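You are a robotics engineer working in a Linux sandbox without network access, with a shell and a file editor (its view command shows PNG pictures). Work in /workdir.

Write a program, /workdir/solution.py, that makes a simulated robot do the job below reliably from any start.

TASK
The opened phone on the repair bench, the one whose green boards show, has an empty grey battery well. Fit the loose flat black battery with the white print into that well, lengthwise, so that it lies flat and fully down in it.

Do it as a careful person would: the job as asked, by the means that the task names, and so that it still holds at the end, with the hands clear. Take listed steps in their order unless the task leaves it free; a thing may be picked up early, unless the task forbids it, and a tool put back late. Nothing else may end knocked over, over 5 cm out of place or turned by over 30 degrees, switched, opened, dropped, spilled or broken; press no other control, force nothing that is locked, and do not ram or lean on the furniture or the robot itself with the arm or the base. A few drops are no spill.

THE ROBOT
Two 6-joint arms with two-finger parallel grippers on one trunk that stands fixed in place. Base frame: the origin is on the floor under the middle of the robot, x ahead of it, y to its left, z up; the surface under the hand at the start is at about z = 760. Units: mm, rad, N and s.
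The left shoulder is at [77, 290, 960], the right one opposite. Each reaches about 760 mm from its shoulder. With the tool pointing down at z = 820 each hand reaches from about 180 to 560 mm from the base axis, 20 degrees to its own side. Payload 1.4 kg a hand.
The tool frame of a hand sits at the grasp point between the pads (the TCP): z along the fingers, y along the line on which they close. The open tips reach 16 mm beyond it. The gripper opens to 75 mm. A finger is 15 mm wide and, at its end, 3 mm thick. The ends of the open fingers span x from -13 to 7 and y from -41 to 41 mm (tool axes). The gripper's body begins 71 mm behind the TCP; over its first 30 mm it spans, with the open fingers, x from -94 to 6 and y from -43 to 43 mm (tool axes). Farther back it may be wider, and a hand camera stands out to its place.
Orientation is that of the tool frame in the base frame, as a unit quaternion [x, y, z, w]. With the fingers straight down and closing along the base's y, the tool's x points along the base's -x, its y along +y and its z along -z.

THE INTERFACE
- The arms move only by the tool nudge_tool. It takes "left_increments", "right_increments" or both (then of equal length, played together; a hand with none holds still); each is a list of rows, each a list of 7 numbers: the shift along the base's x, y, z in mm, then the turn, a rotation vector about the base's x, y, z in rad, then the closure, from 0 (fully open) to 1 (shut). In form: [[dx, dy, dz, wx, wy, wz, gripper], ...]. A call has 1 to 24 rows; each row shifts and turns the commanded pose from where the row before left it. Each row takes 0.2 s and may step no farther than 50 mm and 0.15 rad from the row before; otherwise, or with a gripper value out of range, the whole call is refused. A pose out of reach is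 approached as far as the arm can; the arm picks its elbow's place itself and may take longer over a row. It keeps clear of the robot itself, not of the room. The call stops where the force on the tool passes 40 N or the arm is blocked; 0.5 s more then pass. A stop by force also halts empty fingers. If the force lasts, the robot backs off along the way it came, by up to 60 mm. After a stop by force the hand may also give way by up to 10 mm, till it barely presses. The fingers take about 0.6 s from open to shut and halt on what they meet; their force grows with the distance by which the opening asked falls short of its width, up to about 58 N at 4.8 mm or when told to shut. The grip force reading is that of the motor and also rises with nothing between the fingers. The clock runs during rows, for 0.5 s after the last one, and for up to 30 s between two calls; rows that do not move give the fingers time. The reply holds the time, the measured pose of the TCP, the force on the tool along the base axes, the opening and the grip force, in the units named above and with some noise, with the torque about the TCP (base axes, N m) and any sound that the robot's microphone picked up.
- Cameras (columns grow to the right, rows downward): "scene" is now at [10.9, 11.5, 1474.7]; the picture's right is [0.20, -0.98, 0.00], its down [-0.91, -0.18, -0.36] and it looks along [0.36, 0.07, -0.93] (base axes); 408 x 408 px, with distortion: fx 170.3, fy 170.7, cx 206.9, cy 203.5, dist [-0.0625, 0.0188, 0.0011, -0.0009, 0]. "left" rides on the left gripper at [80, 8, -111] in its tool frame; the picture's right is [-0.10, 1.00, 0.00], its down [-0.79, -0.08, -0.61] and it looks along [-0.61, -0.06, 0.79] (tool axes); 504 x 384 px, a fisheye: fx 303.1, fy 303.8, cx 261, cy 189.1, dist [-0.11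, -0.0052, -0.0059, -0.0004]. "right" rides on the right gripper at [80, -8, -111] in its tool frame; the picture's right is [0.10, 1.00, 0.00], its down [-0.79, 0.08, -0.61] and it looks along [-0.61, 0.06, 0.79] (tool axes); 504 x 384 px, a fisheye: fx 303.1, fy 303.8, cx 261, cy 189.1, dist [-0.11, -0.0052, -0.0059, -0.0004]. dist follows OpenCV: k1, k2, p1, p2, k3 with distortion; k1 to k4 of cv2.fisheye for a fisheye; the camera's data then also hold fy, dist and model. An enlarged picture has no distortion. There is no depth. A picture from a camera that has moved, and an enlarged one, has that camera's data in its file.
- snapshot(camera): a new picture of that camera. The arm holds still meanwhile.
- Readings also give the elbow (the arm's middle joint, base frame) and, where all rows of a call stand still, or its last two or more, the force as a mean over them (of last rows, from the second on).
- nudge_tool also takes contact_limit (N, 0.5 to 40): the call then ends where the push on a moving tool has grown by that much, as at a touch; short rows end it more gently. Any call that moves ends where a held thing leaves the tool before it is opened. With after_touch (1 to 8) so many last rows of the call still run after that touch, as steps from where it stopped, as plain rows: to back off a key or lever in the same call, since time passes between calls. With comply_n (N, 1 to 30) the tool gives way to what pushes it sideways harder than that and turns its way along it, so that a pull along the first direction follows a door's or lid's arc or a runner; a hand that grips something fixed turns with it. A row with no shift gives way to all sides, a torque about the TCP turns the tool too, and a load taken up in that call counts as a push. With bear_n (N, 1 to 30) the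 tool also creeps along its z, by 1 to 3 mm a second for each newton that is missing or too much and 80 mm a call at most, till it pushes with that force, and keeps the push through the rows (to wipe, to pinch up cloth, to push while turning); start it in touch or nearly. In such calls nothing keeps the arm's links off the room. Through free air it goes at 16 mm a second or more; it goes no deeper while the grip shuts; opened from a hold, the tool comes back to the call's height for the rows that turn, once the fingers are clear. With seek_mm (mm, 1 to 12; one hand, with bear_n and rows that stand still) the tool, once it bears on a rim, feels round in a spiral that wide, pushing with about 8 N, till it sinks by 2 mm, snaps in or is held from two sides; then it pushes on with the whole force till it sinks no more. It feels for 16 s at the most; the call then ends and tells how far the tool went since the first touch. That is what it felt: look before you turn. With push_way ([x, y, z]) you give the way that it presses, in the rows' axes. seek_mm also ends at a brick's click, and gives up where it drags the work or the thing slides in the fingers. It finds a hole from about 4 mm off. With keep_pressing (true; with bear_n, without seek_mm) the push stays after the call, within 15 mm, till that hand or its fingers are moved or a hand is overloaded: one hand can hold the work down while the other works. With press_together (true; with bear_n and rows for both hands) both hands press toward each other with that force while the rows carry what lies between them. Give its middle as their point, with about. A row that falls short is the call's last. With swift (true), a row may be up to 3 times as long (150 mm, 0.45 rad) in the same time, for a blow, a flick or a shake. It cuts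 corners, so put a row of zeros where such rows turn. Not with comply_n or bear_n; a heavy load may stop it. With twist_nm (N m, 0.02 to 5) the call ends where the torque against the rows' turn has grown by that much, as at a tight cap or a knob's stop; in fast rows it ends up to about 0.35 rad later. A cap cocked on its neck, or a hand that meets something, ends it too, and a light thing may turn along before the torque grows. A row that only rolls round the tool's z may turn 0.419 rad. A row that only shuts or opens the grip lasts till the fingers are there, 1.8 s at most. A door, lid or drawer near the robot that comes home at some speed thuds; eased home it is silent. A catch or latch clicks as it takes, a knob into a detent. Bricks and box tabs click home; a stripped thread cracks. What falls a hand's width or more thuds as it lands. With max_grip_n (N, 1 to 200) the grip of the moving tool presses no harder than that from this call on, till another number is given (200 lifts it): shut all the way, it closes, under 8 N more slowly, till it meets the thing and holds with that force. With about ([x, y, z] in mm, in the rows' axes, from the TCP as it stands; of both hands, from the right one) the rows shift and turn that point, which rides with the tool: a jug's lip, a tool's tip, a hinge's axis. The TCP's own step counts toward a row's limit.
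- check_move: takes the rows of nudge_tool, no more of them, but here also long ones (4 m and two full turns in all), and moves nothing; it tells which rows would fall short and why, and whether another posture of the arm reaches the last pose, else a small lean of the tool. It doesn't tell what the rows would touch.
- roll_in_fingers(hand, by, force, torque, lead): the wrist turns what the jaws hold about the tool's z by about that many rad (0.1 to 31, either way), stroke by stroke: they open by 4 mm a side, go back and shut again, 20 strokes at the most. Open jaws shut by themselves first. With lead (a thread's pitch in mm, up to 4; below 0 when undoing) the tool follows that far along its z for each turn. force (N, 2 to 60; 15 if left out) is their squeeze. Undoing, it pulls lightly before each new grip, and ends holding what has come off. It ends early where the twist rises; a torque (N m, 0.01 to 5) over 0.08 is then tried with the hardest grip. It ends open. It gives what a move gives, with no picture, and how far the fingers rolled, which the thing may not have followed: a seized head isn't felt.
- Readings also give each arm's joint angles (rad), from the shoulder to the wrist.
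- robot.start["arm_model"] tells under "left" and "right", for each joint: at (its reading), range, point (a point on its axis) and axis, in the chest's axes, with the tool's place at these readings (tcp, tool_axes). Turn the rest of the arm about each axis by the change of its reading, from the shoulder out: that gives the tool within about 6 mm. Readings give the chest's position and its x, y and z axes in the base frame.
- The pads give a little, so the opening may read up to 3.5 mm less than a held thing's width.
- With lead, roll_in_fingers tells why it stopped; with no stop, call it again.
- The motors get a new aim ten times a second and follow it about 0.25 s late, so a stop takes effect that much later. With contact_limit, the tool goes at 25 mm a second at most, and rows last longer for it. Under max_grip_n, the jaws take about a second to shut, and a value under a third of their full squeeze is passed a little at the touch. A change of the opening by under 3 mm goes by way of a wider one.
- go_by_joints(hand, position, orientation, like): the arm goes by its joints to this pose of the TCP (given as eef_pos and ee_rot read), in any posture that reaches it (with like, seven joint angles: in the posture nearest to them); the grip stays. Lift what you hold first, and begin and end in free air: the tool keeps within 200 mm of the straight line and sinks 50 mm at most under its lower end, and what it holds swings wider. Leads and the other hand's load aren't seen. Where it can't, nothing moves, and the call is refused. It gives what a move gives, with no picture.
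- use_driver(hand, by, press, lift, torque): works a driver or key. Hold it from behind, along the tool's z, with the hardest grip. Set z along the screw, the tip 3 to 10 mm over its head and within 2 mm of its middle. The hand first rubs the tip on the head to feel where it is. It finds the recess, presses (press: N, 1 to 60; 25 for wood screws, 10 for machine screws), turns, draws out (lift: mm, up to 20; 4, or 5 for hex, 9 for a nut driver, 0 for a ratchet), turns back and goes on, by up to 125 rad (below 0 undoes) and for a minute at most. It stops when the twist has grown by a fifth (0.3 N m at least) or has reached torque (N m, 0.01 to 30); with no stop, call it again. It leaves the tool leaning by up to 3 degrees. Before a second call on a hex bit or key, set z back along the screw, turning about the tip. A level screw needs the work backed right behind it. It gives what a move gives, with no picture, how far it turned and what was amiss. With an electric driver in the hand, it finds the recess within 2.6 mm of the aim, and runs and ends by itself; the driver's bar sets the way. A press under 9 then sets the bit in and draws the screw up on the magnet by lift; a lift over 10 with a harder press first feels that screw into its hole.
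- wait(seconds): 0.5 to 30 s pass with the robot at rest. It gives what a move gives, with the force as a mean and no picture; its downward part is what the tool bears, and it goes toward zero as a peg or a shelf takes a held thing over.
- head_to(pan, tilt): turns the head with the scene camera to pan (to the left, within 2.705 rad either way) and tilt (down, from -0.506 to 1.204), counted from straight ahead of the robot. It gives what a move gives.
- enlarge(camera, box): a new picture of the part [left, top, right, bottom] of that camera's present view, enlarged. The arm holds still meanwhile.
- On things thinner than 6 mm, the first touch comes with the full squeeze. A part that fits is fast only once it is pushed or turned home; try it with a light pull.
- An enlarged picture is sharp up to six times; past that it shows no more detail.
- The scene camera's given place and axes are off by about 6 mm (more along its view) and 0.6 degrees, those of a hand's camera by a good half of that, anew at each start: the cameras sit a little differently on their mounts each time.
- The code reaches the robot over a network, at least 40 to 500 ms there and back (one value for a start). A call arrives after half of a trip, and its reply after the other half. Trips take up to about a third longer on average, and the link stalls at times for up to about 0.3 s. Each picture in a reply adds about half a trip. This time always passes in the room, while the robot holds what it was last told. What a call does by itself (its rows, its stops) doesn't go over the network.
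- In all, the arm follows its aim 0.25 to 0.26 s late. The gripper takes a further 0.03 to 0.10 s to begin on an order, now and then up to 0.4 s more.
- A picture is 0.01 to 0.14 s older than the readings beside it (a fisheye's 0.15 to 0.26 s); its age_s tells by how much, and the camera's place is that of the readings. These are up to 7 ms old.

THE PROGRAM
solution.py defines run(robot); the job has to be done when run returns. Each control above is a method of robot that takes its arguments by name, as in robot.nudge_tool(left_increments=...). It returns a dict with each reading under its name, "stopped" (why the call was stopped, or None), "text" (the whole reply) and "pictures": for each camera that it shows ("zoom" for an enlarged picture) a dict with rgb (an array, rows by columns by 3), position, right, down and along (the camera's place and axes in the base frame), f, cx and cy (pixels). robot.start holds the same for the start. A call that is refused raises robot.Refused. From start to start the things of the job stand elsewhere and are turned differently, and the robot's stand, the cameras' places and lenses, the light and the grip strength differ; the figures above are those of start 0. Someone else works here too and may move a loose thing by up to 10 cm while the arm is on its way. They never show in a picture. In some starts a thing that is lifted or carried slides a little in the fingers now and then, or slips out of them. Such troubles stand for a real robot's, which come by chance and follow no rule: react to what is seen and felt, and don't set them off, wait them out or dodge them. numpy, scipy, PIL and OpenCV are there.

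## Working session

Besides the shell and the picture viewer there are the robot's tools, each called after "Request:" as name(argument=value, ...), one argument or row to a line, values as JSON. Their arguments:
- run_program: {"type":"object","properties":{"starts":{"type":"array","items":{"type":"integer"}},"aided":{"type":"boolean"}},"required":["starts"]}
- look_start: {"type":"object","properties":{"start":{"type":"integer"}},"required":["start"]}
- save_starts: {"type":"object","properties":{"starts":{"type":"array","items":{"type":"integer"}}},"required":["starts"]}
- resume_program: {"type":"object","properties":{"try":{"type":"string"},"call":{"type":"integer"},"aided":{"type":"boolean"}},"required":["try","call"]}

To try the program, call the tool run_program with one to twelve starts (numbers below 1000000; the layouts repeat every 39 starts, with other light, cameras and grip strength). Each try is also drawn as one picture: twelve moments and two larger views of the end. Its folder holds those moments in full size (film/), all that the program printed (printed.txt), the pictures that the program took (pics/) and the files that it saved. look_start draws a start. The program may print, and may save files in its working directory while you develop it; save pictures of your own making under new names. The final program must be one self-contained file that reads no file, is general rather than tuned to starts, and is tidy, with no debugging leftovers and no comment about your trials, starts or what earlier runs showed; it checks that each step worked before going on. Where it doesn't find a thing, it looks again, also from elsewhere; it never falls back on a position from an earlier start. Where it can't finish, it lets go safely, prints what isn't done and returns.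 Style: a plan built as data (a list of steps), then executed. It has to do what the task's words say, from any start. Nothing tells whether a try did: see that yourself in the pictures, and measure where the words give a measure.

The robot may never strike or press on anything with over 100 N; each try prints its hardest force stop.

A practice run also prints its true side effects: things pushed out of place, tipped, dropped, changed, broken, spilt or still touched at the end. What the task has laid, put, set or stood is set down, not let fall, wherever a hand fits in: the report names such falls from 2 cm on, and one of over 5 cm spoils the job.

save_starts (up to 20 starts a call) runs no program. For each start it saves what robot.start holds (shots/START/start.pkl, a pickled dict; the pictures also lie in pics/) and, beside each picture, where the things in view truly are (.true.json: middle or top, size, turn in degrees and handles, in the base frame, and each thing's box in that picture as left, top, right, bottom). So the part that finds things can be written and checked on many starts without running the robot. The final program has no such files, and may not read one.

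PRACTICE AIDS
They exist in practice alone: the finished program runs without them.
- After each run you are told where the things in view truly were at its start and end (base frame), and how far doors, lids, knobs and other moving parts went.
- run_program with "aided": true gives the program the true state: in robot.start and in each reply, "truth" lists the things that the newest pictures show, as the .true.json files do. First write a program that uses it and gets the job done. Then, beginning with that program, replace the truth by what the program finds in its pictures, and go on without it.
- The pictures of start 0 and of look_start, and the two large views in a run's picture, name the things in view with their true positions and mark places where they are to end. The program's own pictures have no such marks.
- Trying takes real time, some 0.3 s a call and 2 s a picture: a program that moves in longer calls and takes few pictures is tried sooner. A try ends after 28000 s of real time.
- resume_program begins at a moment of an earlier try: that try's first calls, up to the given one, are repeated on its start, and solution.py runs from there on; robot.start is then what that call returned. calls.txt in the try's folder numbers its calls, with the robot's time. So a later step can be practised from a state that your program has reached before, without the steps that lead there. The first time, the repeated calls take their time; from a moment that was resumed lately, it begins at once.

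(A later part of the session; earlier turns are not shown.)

View /workdir/v/m.png

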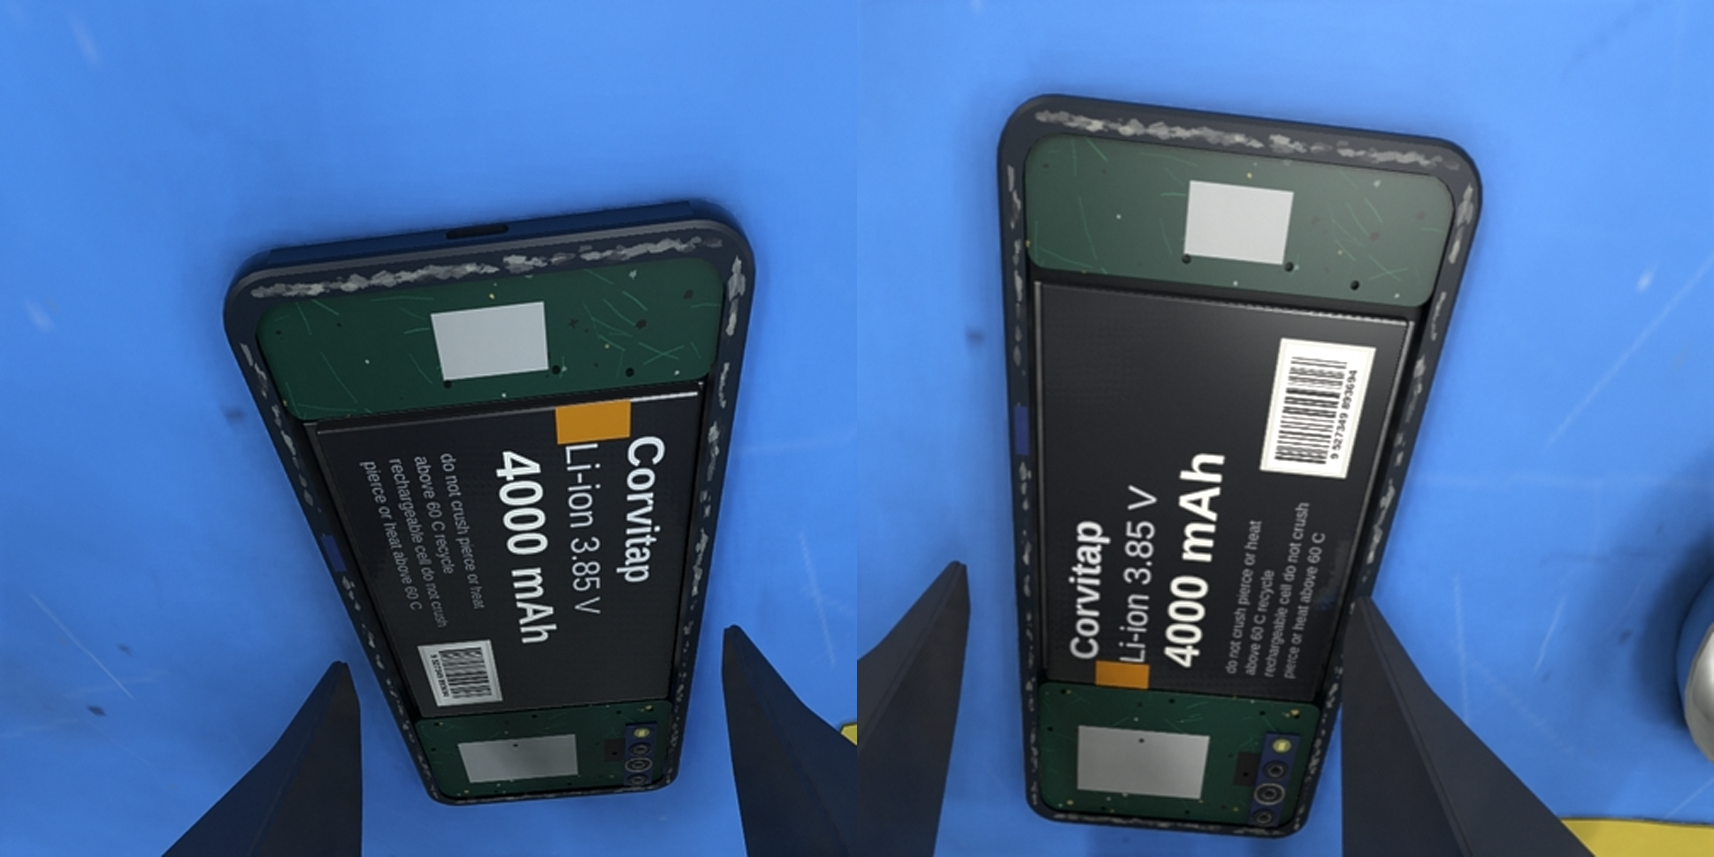

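```bash
cd /workdir && wc -l src/*.py && cat build.sh && cat src/a_geometry.py src/b_vision.py
```

```text
  109 src/a_geometry.py
  364 src/b_vision.py
  202 src/c_hand.py
  480 src/d_job.py
   56 src/dbg.py
   63 src/x1.py
   81 src/x2.py
    9 src/x3.py
 1364 total
#!/bin/sh
cd /workdir && cat src/a_geometry.py src/b_vision.py src/c_hand.py src/d_job.py "$@" > solution.py && python -m py_compile solution.py
"""Fit the loose battery into the empty well of the opened phone.

The arms are soft and their readings are off, so every fine move is worked out from a
hand camera's picture, as the pose of one thing against another. The battery is gripped
across its width and tipped so that its far end goes into the well first. It is slid up
to the well's end wall, which squares it, and is then let down flat.

Poses are 4 x 4 matrices in the base frame, in mm. A hand's pose is that of the point
midway between its fingertips: x away from its camera, y across the jaws, z up the fingers.
"""
import copy

import cv2
import numpy as np
from numpy.linalg import inv, norm
from scipy.ndimage import gaussian_filter1d, map_coordinates
from scipy.optimize import least_squares
from scipy.spatial.transform import Rotation

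BENCH_Z = 760.0

# The battery, from the middle of its printed face; x runs along it.
LENGTH, WIDTH, THICK = 85.0, 63.0, 3.3

# The phone, from the bench under the middle of its well; x runs toward the small board.
WELL_LENGTH, WELL_WIDTH = 87.4, 68.0
FLOOR_Z, BOARD_Z, RIM_Z = 1.9, 5.2, 6.8
PHONE_OUTLINE = (-91.4, 66.7, -38.0, 38.0)
SHIELD_CANS = [(48.15, 58.4, -8.15, 8.15), (-79.0, -56.5, -8.25, 24.2)]
CAN_Z = 5.3

# The gripper.
FULL_OPENING = 75.0
TCP_TO_TIPS = np.array([[-1.0, 0, 0, 3], [0, 1, 0, 0], [0, 0, -1, 16], [0, 0, 0, 1]])
TIP_CORNER_X, TIP_THICK = -3.2, 4.4


class Trouble(Exception):
    """A step did not do what it should."""


# ---------------------------------------------------------------- geometry

def frame(x=0.0, y=0.0, z=0.0, yaw=0.0, pitch=0.0, roll=0.0):
    """A pose; angles in degrees. A positive pitch takes the x axis down."""
    pose = np.eye(4)
    pose[:3, :3] = Rotation.from_euler("ZYX", [yaw, pitch, roll], degrees=True).as_matrix()
    pose[:3, 3] = x, y, z
    return pose


def numbers(pose):
    """The arguments of frame() that give this pose."""
    return np.r_[pose[:3, 3], Rotation.from_matrix(pose[:3, :3]).as_euler("ZYX", degrees=True)]


def apply(pose, points):
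    return np.asarray(points, float) @ pose[:3, :3].T + pose[:3, 3]


def step_between(start, end):
    """The shift and the rotation vector, in base axes, from one pose to another."""
    turn = Rotation.from_matrix(end[:3, :3] @ start[:3, :3].T).as_rotvec()
    return np.r_[end[:3, 3] - start[:3, 3], turn]


def stepped(pose, step):
    moved = np.eye(4)
    moved[:3, :3] = cv2.Rodrigues(np.array(step[3:], float))[0] @ pose[:3, :3]
    moved[:3, 3] = pose[:3, 3] + step[:3]
    return moved


def raised(pose, height):
    return frame(z=height) @ pose


def wrapped(degrees):
    return (degrees + 180.0) % 360.0 - 180.0


def yaw_of(pose):
    return numbers(pose)[3]


def level(pose, z):
    return frame(*pose[:2, 3], z, yaw_of(pose))


def facing(pose, yaw):
    """The pose, or the same turned end for end, whichever points nearer to a yaw."""
    return pose @ frame(yaw=180) if abs(wrapped(yaw_of(pose) - yaw)) > 90 else pose


def apart(first, second):
    return norm(first[:2, 3] - second[:2, 3])


def lean_of(pose):
    return np.degrees(np.arccos(np.clip(pose[2, 2], -1, 1)))


def corners(x0, x1, y0, y1, z=0.0):
    return np.array([(x0, y0, z), (x1, y0, z), (x1, y1, z), (x0, y1, z)], float)


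def around(pose, half_x, half_y):
    return apply(pose, corners(-half_x, half_x, -half_y, half_y))


# ---------------------------------------------------------------- pictures

def pixels_of(camera, points):
    """Where points of the base frame show in a camera's own, distorted picture."""
    local = (points - camera["position"]) @ np.array([camera[k] for k in ("right", "down", "along")]).T
    aside = np.hypot(local[:, 0], local[:, 1]) + 1e-9
    angle = np.minimum(np.arctan2(aside, local[:, 2]), 1.1)
    if camera["model"] == "fisheye":
        radius = angle * (1 + camera["dist"][0] * angle ** 2 + camera["dist"][1] * angle ** 4)
    else:
        radius = np.tan(angle)
        radius = radius * (1 + camera["dist"][0] * radius ** 2 + camera["dist"][1] * radius ** 4)
    return local[:, :2] * (camera["f"] * radius / aside)[:, None] + [camera["cx"], camera["cy"]]


def enlarged(robot, name, camera, points):
    """An enlarged picture that holds the given points."""
    pixels = pixels_of(camera, points)
    size = np.array(camera["rgb"].shape[1::-1])
    low = np.clip(pixels.min(0), 0, size - 40)
    high = np.clip(pixels.max(0), low + 40, size)
    reply = robot.enlarge(camera=name, box=[int(v) for v in (*low, *high)])
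    return View(reply["pictures"]["zoom"])


class View:
    """An undistorted picture with the pose of its camera."""

    def __init__(self, picture):
        self.rgb = np.asarray(picture["rgb"], np.float32)
        self.camera = np.eye(4)
        self.camera[:3, :3] = Rotation.from_matrix(
            np.array([picture[k] for k in ("right", "down", "along")]).T).as_matrix()
        self.camera[:3, 3] = picture["position"]
        self.focal = picture["f"]
        self.centre = np.array([picture["cx"], picture["cy"]])

    def project(self, points):
        local = (points - self.camera[:3, 3]) @ self.camera[:3, :3]
        return local[..., :2] / np.maximum(local[..., 2:], 1.0) * self.focal + self.centre

    def pixels_per_mm(self, pose):
        return self.focal / norm(pose[:3, 3] - self.camera[:3, 3])

    def eye_in(self, pose):
        return apply(inv(pose), self.camera[:3, 3])

    def without(self, solids):
        """The same view, blank where the given convex solids (sets of points) show."""
        view = copy.copy(self)
        view.rgb = self.rgb.copy()
        for solid in solids:
            cv2.fillConvexPoly(view.rgb, cv2.convexHull(self.project(solid).astype(np.int32)), (np.nan,) * 3)
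        return view

    def plan(self, pose, half_x, half_y, grain):
        """The xy plane of a pose as seen from straight above: x in columns, y in rows."""
        columns, rows = (grain * np.arange(-round(h / grain), round(h / grain) + 1) for h in (half_x, half_y))
        x, y = np.meshgrid(columns, rows)
        pixels = self.project(apply(pose, np.stack([x, y, 0 * x], -1))).astype(np.float32)
        blur = 0.4 * grain * self.pixels_per_mm(pose)
        rgb = np.nan_to_num(self.rgb)
        rgb = cv2.GaussianBlur(rgb, (0, 0), blur) if blur > 0.6 else rgb
        return cv2.remap(rgb, pixels[..., 0], pixels[..., 1], cv2.INTER_LINEAR)


def refined(pose, misfit, scatter):
    """The nearby pose with the least misfit (pixels); what the picture leaves open stays."""
    scale = np.array([1, 1, 1, 0.01, 0.01, 0.01])
    stay = scatter * np.array([0.01, 0.01, 0.05, 0.05, 0.05, 0.01])
    solved = least_squares(lambda v: np.r_[misfit(stepped(pose, v * scale)), v * stay], np.zeros(6),
                           loss="cauchy", f_scale=scatter, max_nfev=30)
    return stepped(pose, solved.x * scale)


# ---------------------------------------------------------------- coarse search

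def looks(plan):
    """How far each pixel is bare bench, green board or something light, each from 0 to 1."""
    red, green, blue = np.moveaxis(plan, -1, 0)
    unit = np.percentile(np.r_[(blue - red)[blue > red + 40], 40], 60)
    bench = np.clip(((blue - red) / unit - 0.22) / 0.25, 0, 1)
    return {
        "bench": bench,
        "green": np.clip((green - np.maximum(red, blue - 8)) / (0.07 * unit), 0, 1) * (red < 0.8 * green) * (1 - bench),
        "light": np.clip((np.minimum(red, blue) / unit - 0.3) / 0.5, 0, 1) * (1 - bench),
    }


def turned(image, yaw):
    middle = (image.shape[0] - 1) / 2
    return cv2.warpAffine(image, cv2.getRotationMatrix2D((middle, middle), -yaw, 1), image.shape[::-1])


def zone_scorer(plan, zones, grain):
    """Scores places for a thing given as zones: (look, weight, rectangle, hole in it or None)."""
    maps = looks(plan)
    half = int(max(np.hypot(*np.abs(np.reshape(z[2], (2, 2))).max(1)) for z in zones) / grain) + 2
    x, y = np.meshgrid(*[grain * np.arange(-half, half + 1)] * 2)

    def cover(x0, x1, y0, y1):
        return (np.clip(np.minimum(x - x0, x1 - x) / grain + 0.5, 0, 1)
                * np.clip(np.minimum(y - y0, y1 - y) / grain + 0.5, 0, 1))

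    kernels = {}
    for look, weight, rectangle, hole in zones:
        area = cover(*rectangle) - (cover(*hole) if hole else 0)
        kernels[look] = kernels.get(look, 0) + (weight * area / area.sum()).astype(np.float32)
    padded = {look: np.pad(maps[look].astype(np.float32), half) for look in kernels}
    return lambda yaw: sum(cv2.matchTemplate(padded[look], turned(kernel, yaw), cv2.TM_CCORR)
                           for look, kernel in kernels.items())


def best_place(scorer, plane, radius, grain, turn=180):
    """The best score, and its pose, within a radius and a turn (degrees) of a plane's pose."""
    def best_at(yaw):
        scores = scorer(yaw)
        x, y = np.meshgrid(*[grain * (np.arange(n) - (n - 1) / 2) for n in scores.shape[::-1]])
        peak = np.argmax(np.where(np.hypot(x, y) <= radius, scores, -np.inf))
        return float(scores.flat[peak]), x.flat[peak], y.flat[peak], yaw

    rough = max(best_at(yaw) for yaw in range(-turn, turn, 6))
    score, x, y, yaw = max(best_at(rough[3] + change) for change in np.arange(-3, 3.1, 1.5))
    return score, plane @ frame(x, y, yaw=yaw)


def grown(rectangle, margin):
    return tuple(np.add(rectangle, [-margin, margin, -margin, margin]))


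BATTERY_OUTLINE = (-LENGTH / 2, LENGTH / 2, -WIDTH / 2, WIDTH / 2)
BATTERY_ZONES = [
    ("bench", -1.0, BATTERY_OUTLINE, None),
    ("bench", 0.8, grown(BATTERY_OUTLINE, 7), grown(BATTERY_OUTLINE, 1)),
    ("light", -0.5, BATTERY_OUTLINE, None),
    ("green", -1.0, BATTERY_OUTLINE, None),
    ("light", 0.5, (14, 37, -26, -11), None),       # the white label
]
PHONE_ZONES = [
    ("bench", -1.0, PHONE_OUTLINE, None),
    ("bench", 0.6, grown(PHONE_OUTLINE, 8), grown(PHONE_OUTLINE, 1)),
    ("green", 0.3, (-86, -45, -22, 32), SHIELD_CANS[1]),
    ("green", 0.3, (45, 62, -31, 31), SHIELD_CANS[0]),
    ("green", -0.6, (-40, 40, -30, 30), None),
    ("light", 0.3, SHIELD_CANS[0], None),
    ("light", 0.3, SHIELD_CANS[1], None),
]


def search_zones(view, zones, plane, radius, turn=180):
    grain = 2.0
    plan = view.plan(plane, radius + 110, radius + 110, grain)
    return best_place(zone_scorer(plan, zones, grain), plane, radius, grain, turn)


class FreeBench:
    """How far each place is from anything but bare bench, with the battery left out."""

    GRAIN, HALF = 3.0, 420.0

    def __init__(self, view, plane, battery):
        self.plane = plane
        plan = cv2.GaussianBlur(view.plan(plane, self.HALF, self.HALF, self.GRAIN), (0, 0), 0.8)
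        usual = np.median(plan[looks(plan)["bench"] > 0.9], axis=0)
        brightness = plan.sum(-1, keepdims=True) / usual.sum()
        bare = (norm(plan - brightness * usual, axis=-1) < 0.12 * norm(usual)) & (brightness[..., 0] > 0.55)
        bare = bare.astype(np.uint8)
        footprint = self.cells(around(battery, LENGTH / 2 + 9, WIDTH / 2 + 9))
        cv2.fillConvexPoly(bare, np.round(footprint).astype(np.int32), 1)
        self.distances = self.GRAIN * cv2.distanceTransform(bare, cv2.DIST_L2, 5)

    def cells(self, points):
        return (apply(inv(self.plane), points)[..., :2] + self.HALF) / self.GRAIN

    def at(self, points):
        return map_coordinates(self.distances, self.cells(np.atleast_2d(points))[:, ::-1].T, order=1)


# ---------------------------------------------------------------- fine poses from edges

BLUE, GREEN, LIGHT = np.array([[-1, 0, 1], [-3, 3, 0], [0.6, 0.3, 0.1]], np.float32)


def sides(rectangle, inset, spacing):
    """For each side of a rectangle: points along it (at z = 0) and its outward direction."""
    points = corners(*rectangle)
    for start, end in zip(points, np.roll(points, -1, 0)):
        length = norm(end - start)
        along = (end - start) / length
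        stations = np.linspace(inset, length - inset, max(4, int(length / spacing)))
        yield start + stations[:, None] * along, np.array([along[1], -along[0], 0])


def outline_edges(rectangle, low, high, inset, eye):
    """A block's outline against the bench: a side that faces the eye ends at its foot."""
    for points, outward in sides(rectangle, inset, 4.0):
        faces_eye = (eye - points[0]) @ outward > 0
        yield points + [0, 0, low if faces_eye else high], outward, BLUE


def battery_edges(eye, fine):
    return list(outline_edges(BATTERY_OUTLINE, 0.4 - THICK, -0.4, 4, eye))


def phone_edges(eye, fine):
    """The outline, the brink of the nearer board and, for a fine fit, the shield cans."""
    near = np.sign(eye[0])
    brink = np.array([(near * WELL_LENGTH / 2, y, BOARD_Z) for y in np.linspace(-20, 28, 14)])
    edges = [*outline_edges(PHONE_OUTLINE, 0.3, 6.1, 13, eye), (brink, np.array([near, 0, 0]), GREEN)]
    if fine:
        for can in SHIELD_CANS:
            edges += [(points + [0, 0, CAN_Z], -outward, LIGHT) for points, outward in sides(can, 1.5, 1.3)]
    return edges


def edge_points(view, pose, edges, span):
    """Rows of model point, nearest clear edge pixel, normal and edge number; and how many points show."""
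    found, showing = [], 0
    for number, (points, bright_way, colour) in enumerate(edges):
        pixels = view.project(apply(pose, points))
        along = (pixels[-1] - pixels[0]) / (norm(pixels[-1] - pixels[0]) + 1e-9)
        normal = np.array([-along[1], along[0]])
        normal *= np.sign((view.project(apply(pose, points[0] + bright_way)) - pixels[0]) @ normal)
        offsets = np.arange(-span, span + 0.1, 0.25)
        probes = (pixels[:, None] + offsets[:, None] * normal).astype(np.float32)
        profile = sum(cv2.remap(view.rgb, probes + np.float32(k * along), None, cv2.INTER_LINEAR,
                                borderValue=(np.nan,) * 3) for k in (-1, 0, 1)) @ colour / 3
        slope = 4 * gaussian_filter1d(profile, 3, axis=1, order=1, mode="nearest")
        showing += np.isfinite(slope[:, len(offsets) // 2]).sum()
        for point, pixel, row in zip(points, pixels, slope):
            k = int(np.argmax(np.nan_to_num(row)))
            if 0 < k < len(row) - 1 and np.isfinite(row[k - 1:k + 2]).all() and row[k] > 5:
                between = 0.5 * (row[k - 1] - row[k + 1]) / (row[k - 1] - 2 * row[k] + row[k + 1] - 1e-9)
                found.append(np.r_[point, pixel + (offsets[k] + 0.25 * between) * normal, normal, number])
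    return np.array(found).reshape(-1, 8), showing


def fit_edges(view, model, pose):
    """Draws a model's edges onto the picture's.

    Gives the pose, the share of each edge that fits, and the share of all that shows that fits.
    """
    for span_mm in (8, 5, 3.5, 2.5, 1.5, 0.8):
        edges = model(view.eye_in(pose), span_mm < 3)
        span = max(2.5, span_mm * view.pixels_per_mm(pose))
        found, showing = edge_points(view, pose, edges, span)
        if len(found) < 15:
            return pose, np.zeros(len(model(view.eye_in(pose), True))), 0.0

        def misfit(trial):
            return np.sum((view.project(apply(trial, found[:, :3])) - found[:, 3:5]) * found[:, 5:7], 1)

        pose = refined(pose, misfit, span / 6)
    close = np.abs(misfit(pose)) < max(0.8, 0.35 * view.pixels_per_mm(pose))
    counts = np.bincount(found[close, 7].astype(int), minlength=len(edges))
    return pose, counts / [len(points) for points, _, _ in edges], close.sum() / max(showing, len(found))


def fit_phone(view, guess):
    """The phone's pose near a guess, or None."""
    fits = []
    for x, yaw in ((0, 0), (0, 5), (0, -5), (6, 0), (-6, 0), (6, 5), (6, -5), (-6, 5), (-6, -5)):
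        pose, shares, share = fit_edges(view, phone_edges, guess @ frame(x, yaw=yaw))
        long_sides, cans = shares[[0, 2]], shares[5:].reshape(2, 4).mean(1)
        if share > 0.7 and long_sides.min() > 0.12 and cans.max() > 0.7 and lean_of(pose) < 15:
            if share > 0.88:
                return pose
            fits.append((share, pose))
    return max(fits, key=lambda fit: fit[0])[1] if fits else None


# ---------------------------------------------------------------- the battery's print

class Print:
    """The battery's printed face as first seen. It shows the battery's pose on any background."""

    GRAIN, PATCH = 0.25, 22

    def __init__(self, view, pose):
        self.face = self.detail(view.plan(pose, LENGTH / 2 - 1.5, WIDTH / 2 - 1.5, self.GRAIN), 10)
        self.small = self.detail(view.plan(pose, LENGTH / 2 - 2, WIDTH / 2 - 2, 1.0), 7)
        across, down = (cv2.Sobel(cv2.GaussianBlur(self.face, (0, 0), 1.5), -1, *d) for d in ((1, 0), (0, 1)))
        self.spots, p = [], self.PATCH
        for row in range(p, self.face.shape[0] - p, p):
            for column in range(p, self.face.shape[1] - p, p):
                slopes = np.stack([g[row - p:row + p + 1, column - p:column + p + 1].ravel() for g in (across, down)])
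                self.spots.append((np.linalg.eigvalsh(slopes @ slopes.T)[0], row, column))
        strongest = max(self.spots)[0]
        self.spots = [(row, column) for strength, row, column in self.spots if strength > 0.03 * strongest]

    @staticmethod
    def detail(plan, width):
        grey = plan @ LIGHT
        return cv2.GaussianBlur(grey, (0, 0), 0.9) - cv2.GaussianBlur(grey, (0, 0), width)

    def search(self, view, plane, radius):
        plan = self.detail(view.plan(plane, radius + 52, radius + 52, 1.0), 7)
        rows, columns = ((105 - n) // 2 for n in self.small.shape)
        pattern = np.pad(self.small - self.small.mean(), ((rows,), (columns,)))
        inside = np.pad(np.ones_like(self.small), ((rows,), (columns,)))

        def scorer(yaw):
            power = cv2.matchTemplate(plan ** 2, turned(inside, yaw), cv2.TM_CCORR)
            match = cv2.matchTemplate(plan, turned(pattern, yaw), cv2.TM_CCORR)
            return match / (norm(pattern) * np.sqrt(np.maximum(power, 25 * self.small.size)))

        return best_place(scorer, plane, radius, 1.0)

    def find(self, view, guess, radius=25):
        """The battery's pose within a radius of a guess, or None."""
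        pose = self.track(view, guess)
        return self.track(view, self.search(view, guess, radius)[1]) if pose is None else pose

    def track(self, view, pose):
        """The battery's pose within a few mm of a guess, or None."""
        p, middle = self.PATCH, (np.array(self.face.shape[::-1]) - 1) / 2
        for reach in (24, 8, 4):
            plan = self.detail(view.plan(pose, *((middle + reach) * self.GRAIN), self.GRAIN), 10)
            points, seen = [], []
            for row, column in self.spots:
                scores = cv2.matchTemplate(plan[row - p:row + p + 1 + 2 * reach, column - p:column + p + 1 + 2 * reach],
                                           self.face[row - p:row + p + 1, column - p:column + p + 1],
                                           cv2.TM_CCOEFF_NORMED)
                _, best, _, (x, y) = cv2.minMaxLoc(scores)
                if best > 0.55 and 0 < min(x, y) and max(x, y) < 2 * reach:
                    between = [0.5 * (a - c) / (a - 2 * b + c - 1e-9)
                               for a, b, c in (scores[y, x - 1:x + 2], scores[y - 1:y + 2, x])]
                    points.append(np.r_[([column, row] - middle) * self.GRAIN, 0])
                    seen.append(points[-1] + np.r_[(np.array([x, y]) + between - reach) * self.GRAIN, 0])
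            if len(points) < 12:
                return None
            pixels = view.project(apply(pose, seen))

            def misfit(trial):
                return (view.project(apply(trial, points)) - pixels).ravel()

            pose = refined(pose, misfit, reach / 12)
        close = norm(misfit(pose).reshape(-1, 2), axis=1) < max(0.6, 0.25 * view.pixels_per_mm(pose))
        return pose if close.sum() >= max(12, 0.3 * len(self.spots)) else None


# ---------------------------------------------------------------- the fingertips

def fingertip_ray(view, tip):
    """The direction in which the camera sees a fingertip expected at a pose, or None."""
    grain, half = 0.1, 11.0
    toward = (view.camera[:3, 3] - tip[:3, 3]) / norm(view.camera[:3, 3] - tip[:3, 3])
    down = np.cross(tip[:3, 1], toward)
    down /= norm(down)
    window = np.eye(4)
    window[:3] = np.c_[np.cross(toward, down), down, -toward, tip[:3, 3]]
    blue = view.plan(window, half, half, grain)[..., 2]
    dark, bright = np.percentile(blue, [4, 60])
    if bright < 1.7 * dark + 10:
        return None
    _, parts = cv2.connectedComponents((blue < (dark + bright) / 2).astype(np.uint8))
    rows, columns = np.nonzero(parts == np.argmax(np.bincount(parts[-1], parts[-1] > 0)))
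    top = rows.min()
    if top < 10 or top > 190 or not 30 < np.ptp(columns[rows < top + 25]) < 62:
        return None
    point = apply(window, [columns[rows < top + 4].mean() * grain - half, top * grain - half, 0])
    return (point - view.camera[:3, 3]) / norm(point - view.camera[:3, 3])
```

```bash
cd /workdir && cat src/c_hand.py src/dbg.py
```

```text
# ---------------------------------------------------------------- the arms

class Arm:
    """One arm's joints, as the robot describes them."""

    def __init__(self, start, side):
        model = start["arm_model"][side]
        chest = np.eye(4)
        chest[:3] = np.c_[np.transpose(start["chest axes"]), start["chest position"]]
        limits = np.array(model["range"])
        self.used = limits[:, 1] > limits[:, 0]
        self.home = np.array(model["at"])[self.used]
        self.low, self.high = limits[self.used].T
        self.points = apply(chest, model["point"])[self.used]
        axes = np.array(model["axis"])[self.used] @ chest[:3, :3].T
        self.axes = axes / norm(axes, axis=1)[:, None]
        tool = np.eye(4)
        tool[:3] = np.c_[Rotation.from_matrix(np.transpose(model["tool_axes"])).as_matrix(), model["tcp"]]
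        self.tips = chest @ tool @ TCP_TO_TIPS
        upper, fore = np.diff(self.points[1:4], axis=0)
        self.span = norm(upper) + norm(fore)
        self.straight = self.home[2] - np.arccos(upper @ fore / norm(upper) / norm(fore))
        self.low[2] = self.straight + 0.12

    def forward(self, joints):
        """The fingertips' pose, and how it changes with each joint."""
        chain, points, axes = np.eye(4), [], []
        for point, axis, turn in zip(self.points, self.axes, joints - self.home):
            points.append(apply(chain, point))
            axes.append(chain[:3, :3] @ axis)
            link = stepped(np.eye(4), np.r_[0, 0, 0, axis * turn])
            link[:3, 3] = point - link[:3, :3] @ point
            chain = chain @ link
        pose = chain @ self.tips
        return pose, np.c_[np.cross(axes, pose[:3, 3] - np.array(points)), axes].T

    def solve(self, goal, joints):
        """The joints that come nearest to a pose, and by how many mm they miss it."""
        weights = np.array([1, 1, 1, 150, 150, 150])
        for _ in range(40):
            pose, jacobian = self.forward(joints)
            miss = weights * step_between(pose, goal)
            if norm(miss) < 0.02:
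                break
            slopes = weights[:, None] * jacobian
            free = np.ones(6)
            for _ in range(2):
                change = np.linalg.solve((slopes * free).T @ (slopes * free) + 20 * np.eye(6), free * (miss @ slopes))
                free = free * ~((joints <= self.low) & (change < 0) | (joints >= self.high) & (change > 0))
            joints = np.clip(joints + change / max(1.0, np.abs(change).max() / 0.4), self.low, self.high)
        return joints, norm(miss)

    def bearing(self, pose):
        """The direction, in degrees, in which a pose lies from the arm's foot."""
        x, y = pose[:2, 3] - self.points[0, :2]
        return np.degrees(np.arctan2(y, x))

    def twist(self, pose):
        return wrapped(numbers(pose)[3] - self.bearing(pose))

    def room(self, pose):
        """About how many mm lie between a pose and the end of the arm's range."""
        if abs(self.twist(pose)) > 135:
            return -100.0
        seed = self.home.copy()
        seed[0] += np.radians(self.bearing(pose) - self.bearing(self.tips)) * self.axes[0, 2]
        seed[5] += np.radians(self.twist(pose) - self.twist(self.tips)) * self.axes[5, 2]
        joints, miss = self.solve(pose, np.clip(seed, self.low, self.high))
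        if miss > 0.5:
            return -miss
        stretch = self.span * (1 - np.cos((joints[2] - self.straight) / 2))
        return min(stretch, 150 * np.minimum(joints - self.low, self.high - joints)[[0, 1, 3, 4, 5]].min())

    def way(self, start, goal, stride):
        """Poses on the straight way to a goal, turning the way that the wrist allows."""
        swing = wrapped(self.bearing(goal) - self.bearing(start)) + self.twist(goal) - self.twist(start)
        shift = goal[:3, 3] - start[:3, 3]
        lean = step_between(start, frame(yaw=-swing) @ goal)[3:]
        count = int(max(norm(shift) / stride, (abs(np.radians(swing)) + norm(lean)) / 0.11)) + 1
        return [stepped(stepped(start, np.r_[0, 0, 0, share * lean]), share * np.r_[shift, 0, 0, np.radians(swing)])
                for share in np.arange(1, count + 1) / count]


class Hand:
    """Moves one hand and looks through its camera.

    Each joint rests behind its order, by its friction, on the side that it came from. The
    hand learns these lags as it goes and sends each order that far ahead.
    """

    def __init__(self, robot, side):
        self.robot, self.side = robot, side
        self.arm = Arm(robot.start, side)
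        self.read(robot.start)
        self.order = self.pose
        self.closure = 0.0
        self.lag_up = 1e-3 * np.array([4.0, 10, 5, 5, 4, 6])
        self.lag_down = -self.lag_up
        self.lens = robot.start["pictures"][side]
        self.mount = inv(self.pose) @ View(self.lens).camera
        self.mount_error, self.tip_rays = None, {}

    def read(self, reply):
        tool = np.eye(4)
        tool[:3] = np.c_[Rotation.from_quat(reply[self.side + "_ee_rot"]).as_matrix(), reply[self.side + "_eef_pos"]]
        self.pose = tool @ TCP_TO_TIPS
        self.joints = self.arm.solve(self.pose, np.array(reply[self.side + "_joint angles"])[self.arm.used])[0]
        self.opening = reply[self.side + "_width"]

    def send(self, orders, **options):
        """Runs through ordered poses; False if they were not all in reach."""
        rows = []
        for order in orders:
            step = step_between(self.order @ inv(TCP_TO_TIPS), order @ inv(TCP_TO_TIPS))
            parts = int(max(norm(step[:3]) / 48, norm(step[3:]) / 0.145)) + 1
            rows += [[*map(float, step / parts), float(self.closure)]] * parts
            self.order = order
        for first in range(0, len(rows), 24):
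            self.order, wanted = self.pose, self.order
            reply = self.robot.nudge_tool(**{self.side + "_increments": rows[first:first + 24]}, **options)
            self.read(reply)
            if reply["stopped"] or "out of reach" in reply["text"]:
                self.order = self.pose
                if "out of reach" in reply["text"]:
                    return False
                raise Trouble(reply["stopped"].split(";")[0])
            self.order = wanted
        return True

    def move(self, *goals, stride=25.0, free=True):
        """Goes through the goals in straight lines. `free` says that it touches nothing."""
        start = joints = self.joints
        lag = self.arm.solve(self.order, joints)[0] - joints
        pose, orders, last_change = self.pose, [], np.zeros(6)
        for goal in goals:
            before = joints
            for pose in self.arm.way(pose, goal, stride):
                onward = self.arm.solve(pose, joints)[0]
                lag = np.clip(lag + 3 * (onward - joints), self.lag_down, self.lag_up)
                joints = onward
                orders.append(self.arm.forward(np.clip(joints + lag, self.arm.low - 0.02, self.arm.high - 0.003))[0])
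            last_change = joints - before
        done = self.send(orders + orders[-1:])
        if done and free:
            seen = np.clip(joints + lag - self.joints, -0.03, 0.03)
            steady = (np.abs(self.joints - start) > 0.008) & (stride <= 12)
            up = steady & (last_change > 0) & (lag == self.lag_up)
            down = steady & (last_change < 0) & (lag == self.lag_down)
            self.lag_up = np.where(up, np.maximum(0.5 * (self.lag_up + seen), 0), self.lag_up)
            self.lag_down = np.where(down, np.minimum(0.5 * (self.lag_down + seen), 0), self.lag_down)
        return done

    def travel(self, goal):
        """A long move through free air."""
        if not self.move(goal):
            self.move(goal)

    def rise(self, height):
        self.move(raised(self.pose, height), stride=10, free=False)

    def push(self, axes, shift, turn=0.0):
        """Shifts and turns the order itself, in a pose's axes: against a thing, this adds to the push."""
        start, step = self.order, np.r_[axes[:3, :3] @ shift, axes[:3, 2] * np.radians(turn)]
        count = int(norm(shift) / 3) + 2
        self.send([stepped(start, step * k / count) for k in range(1, count + 1)])

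    def set_jaws(self, opening, rows=2, **options):
        self.closure = float(np.clip(1 - opening / FULL_OPENING, 0, 1))
        self.send([self.order] * rows, **options)

    def look(self, points):
        """An enlarged view of the points. The hand's pose is then the one that goes with it."""
        camera = self.pose @ self.mount
        lens = dict(self.lens, position=camera[:3, 3], right=camera[:3, 0], down=camera[:3, 1], along=camera[:3, 2])
        view = enlarged(self.robot, self.side, lens, np.asarray(points))
        self.pose = view.camera @ inv(self.mount)
        if self.mount_error is not None:
            view.camera[:3, 3] += self.pose[:3, :3] @ self.mount_error
        return view

    def fingers(self):
        """Each finger as a convex solid, a little too large."""
        taper = np.r_[corners(-5, 6, -1.5, 6, -1.5), corners(-7, 40, -1.5, 24, 55)] + [0, self.opening / 2, 0]
        return [apply(self.pose, taper * [1, side, 1]) for side in (-1, 1)]

    def calibrate(self):
        """Finds where the camera truly sits, once it has seen both open fingertips against the bench."""
        if self.mount_error is not None or self.opening < FULL_OPENING - 2:
            return
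        tips = {side: frame(TIP_CORNER_X, side * (self.opening + TIP_THICK) / 2) for side in (-1, 1)}
        view = self.look(around(self.pose, 14, FULL_OPENING / 2 + 14))
        for side, tip in tips.items():
            ray = fingertip_ray(view, self.pose @ tip)
            if ray is not None:
                self.tip_rays[side] = ray @ self.pose[:3, :3]
        if len(self.tip_rays) == 2:
            across = {side: np.eye(3) - np.outer(ray, ray) for side, ray in self.tip_rays.items()}
            eye = np.linalg.solve(sum(across.values()), sum(across[side] @ tips[side][:3, 3] for side in tips))
            gap = max(norm(across[side] @ (tips[side][:3, 3] - eye)) for side in tips)
            if gap < 0.8 and norm(eye - self.mount[:3, 3]) < 11:
                self.mount_error = eye - self.mount[:3, 3]


import functools,time
np.set_printoptions(precision=1,suppress=True,linewidth=220)
_LOG=open('log.txt','w');_T=[0.0];_N=[0];_S=[0]
def log(*a):
    print(f'{_T[0]:6.1f}',*a,file=_LOG,flush=True)
_print=print
def print(*a,**k):
    if 'file' in k: return _print(*a,**k)
    _print(f'{_T[0]:.0f}s',*a);log('PRINT',*a)
_read=Hand.read
def _r(self,reply):
    _T[0]=reply['time_s']
    extra=[l for l in reply['text'].split('\n') if not l.startswith(('left_','right_','time_s','chest','head pan','left joints','right joints','stops so far'))]
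    if extra and _T[0]>0 or reply.get('stopped'): log('   !!',reply.get('stopped'),[e[:200] for e in extra])
    _read(self,reply);self.force=np.array(reply[self.side+'_wrist_force'])
Hand.read=_r
def _wrap(cls,name,after=None,before=None):
    f=getattr(cls,name)
    @functools.wraps(f)
    def g(*a,**k):
        if before: before(*a,**k)
        r=f(*a,**k)
        if after: after(r,*a,**k)
        return r
    setattr(cls,name,g);return g
_fe=fit_edges
def fit_edges(view,model,*a,**k):
    r=_fe(view,model,*a,**k);_N.append(r[1]);_S.append(r[2]);return r
_sz=search_zones
def search_zones(view,zones,plane,radius,*a):
    r=_sz(view,zones,plane,radius,*a);log('  search','phone' if zones is PHONE_ZONES else 'battery',radius,round(r[0],2),numbers(r[1])[[0,1,3]]);return r
_wrap(Print,'search',lambda r,s,v,p,radius:log('  printsearch',radius,round(r[0],2),numbers(r[1])[[0,1,3]]))
_wrap(Job,'see_battery',lambda r,j:log('  B',numbers(j.battery),'tips',j.fingers_on(j.battery),_N[-1]))
_wrap(Job,'see_at_fingers',lambda r,j:log('  b',numbers(j.battery),'tips',j.fingers_on(j.battery),'open',j.hand.opening,'F',j.hand.force))
_fp=fit_phone
def fit_phone(view,guess):
    n=len(_S);r=_fp(view,guess);s=np.array(_S[n:])
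    if r is None or len(s)>1:
        log('  phonefit',r is not None,[round(float(x),2) for x in s],_N[n+int(np.argmax(s))])
        np.savez_compressed(f'fit_{_T[0]:05.0f}_{n}.npz',rgb=view.rgb.astype(np.float16),camera=view.camera,focal=view.focal,centre=view.centre,guess=guess)
    return r
def _both(r,j):
    W=j.ahead(j.phone)[:3,:3].T
    log('  P',numbers(j.phone)[:4],'E',j.in_well(FAR_END),'B',j.in_well()[:3],'tips',j.fingers_on(j.battery)[[0,1,2,4]],'F',W@j.hand.force,'lead',W@(j.hand.order-j.hand.pose)[:3,3],round(_S[-1],2))
_wrap(Job,'see_both',_both)
_wrap(Job,'best_grasp',lambda r,j,b:log('  grasp',r and (r[0].side,round(r[1]),r[2],round(j.room_at(r[0],facing(b,r[1]),r[2])),round(j.best_end(r[0],r[2])[0]))))
_wrap(Hand,'calibrate',lambda r,h:h.mount_error is None and log('  uncalibrated',list(h.tip_rays)))
_wrap(Hand,'push',None,lambda h,ax,s,t=0:log('    push',np.array(s,float),round(t,1)))
def _step(t,a):
    def g(j):
        log('STEP',t);return a(j)
    return g
PLAN=[(t,_step(t,a),n) for t,a,n in PLAN]
_wrap(Job,'recover',None,lambda j:log('RECOVER'))
```

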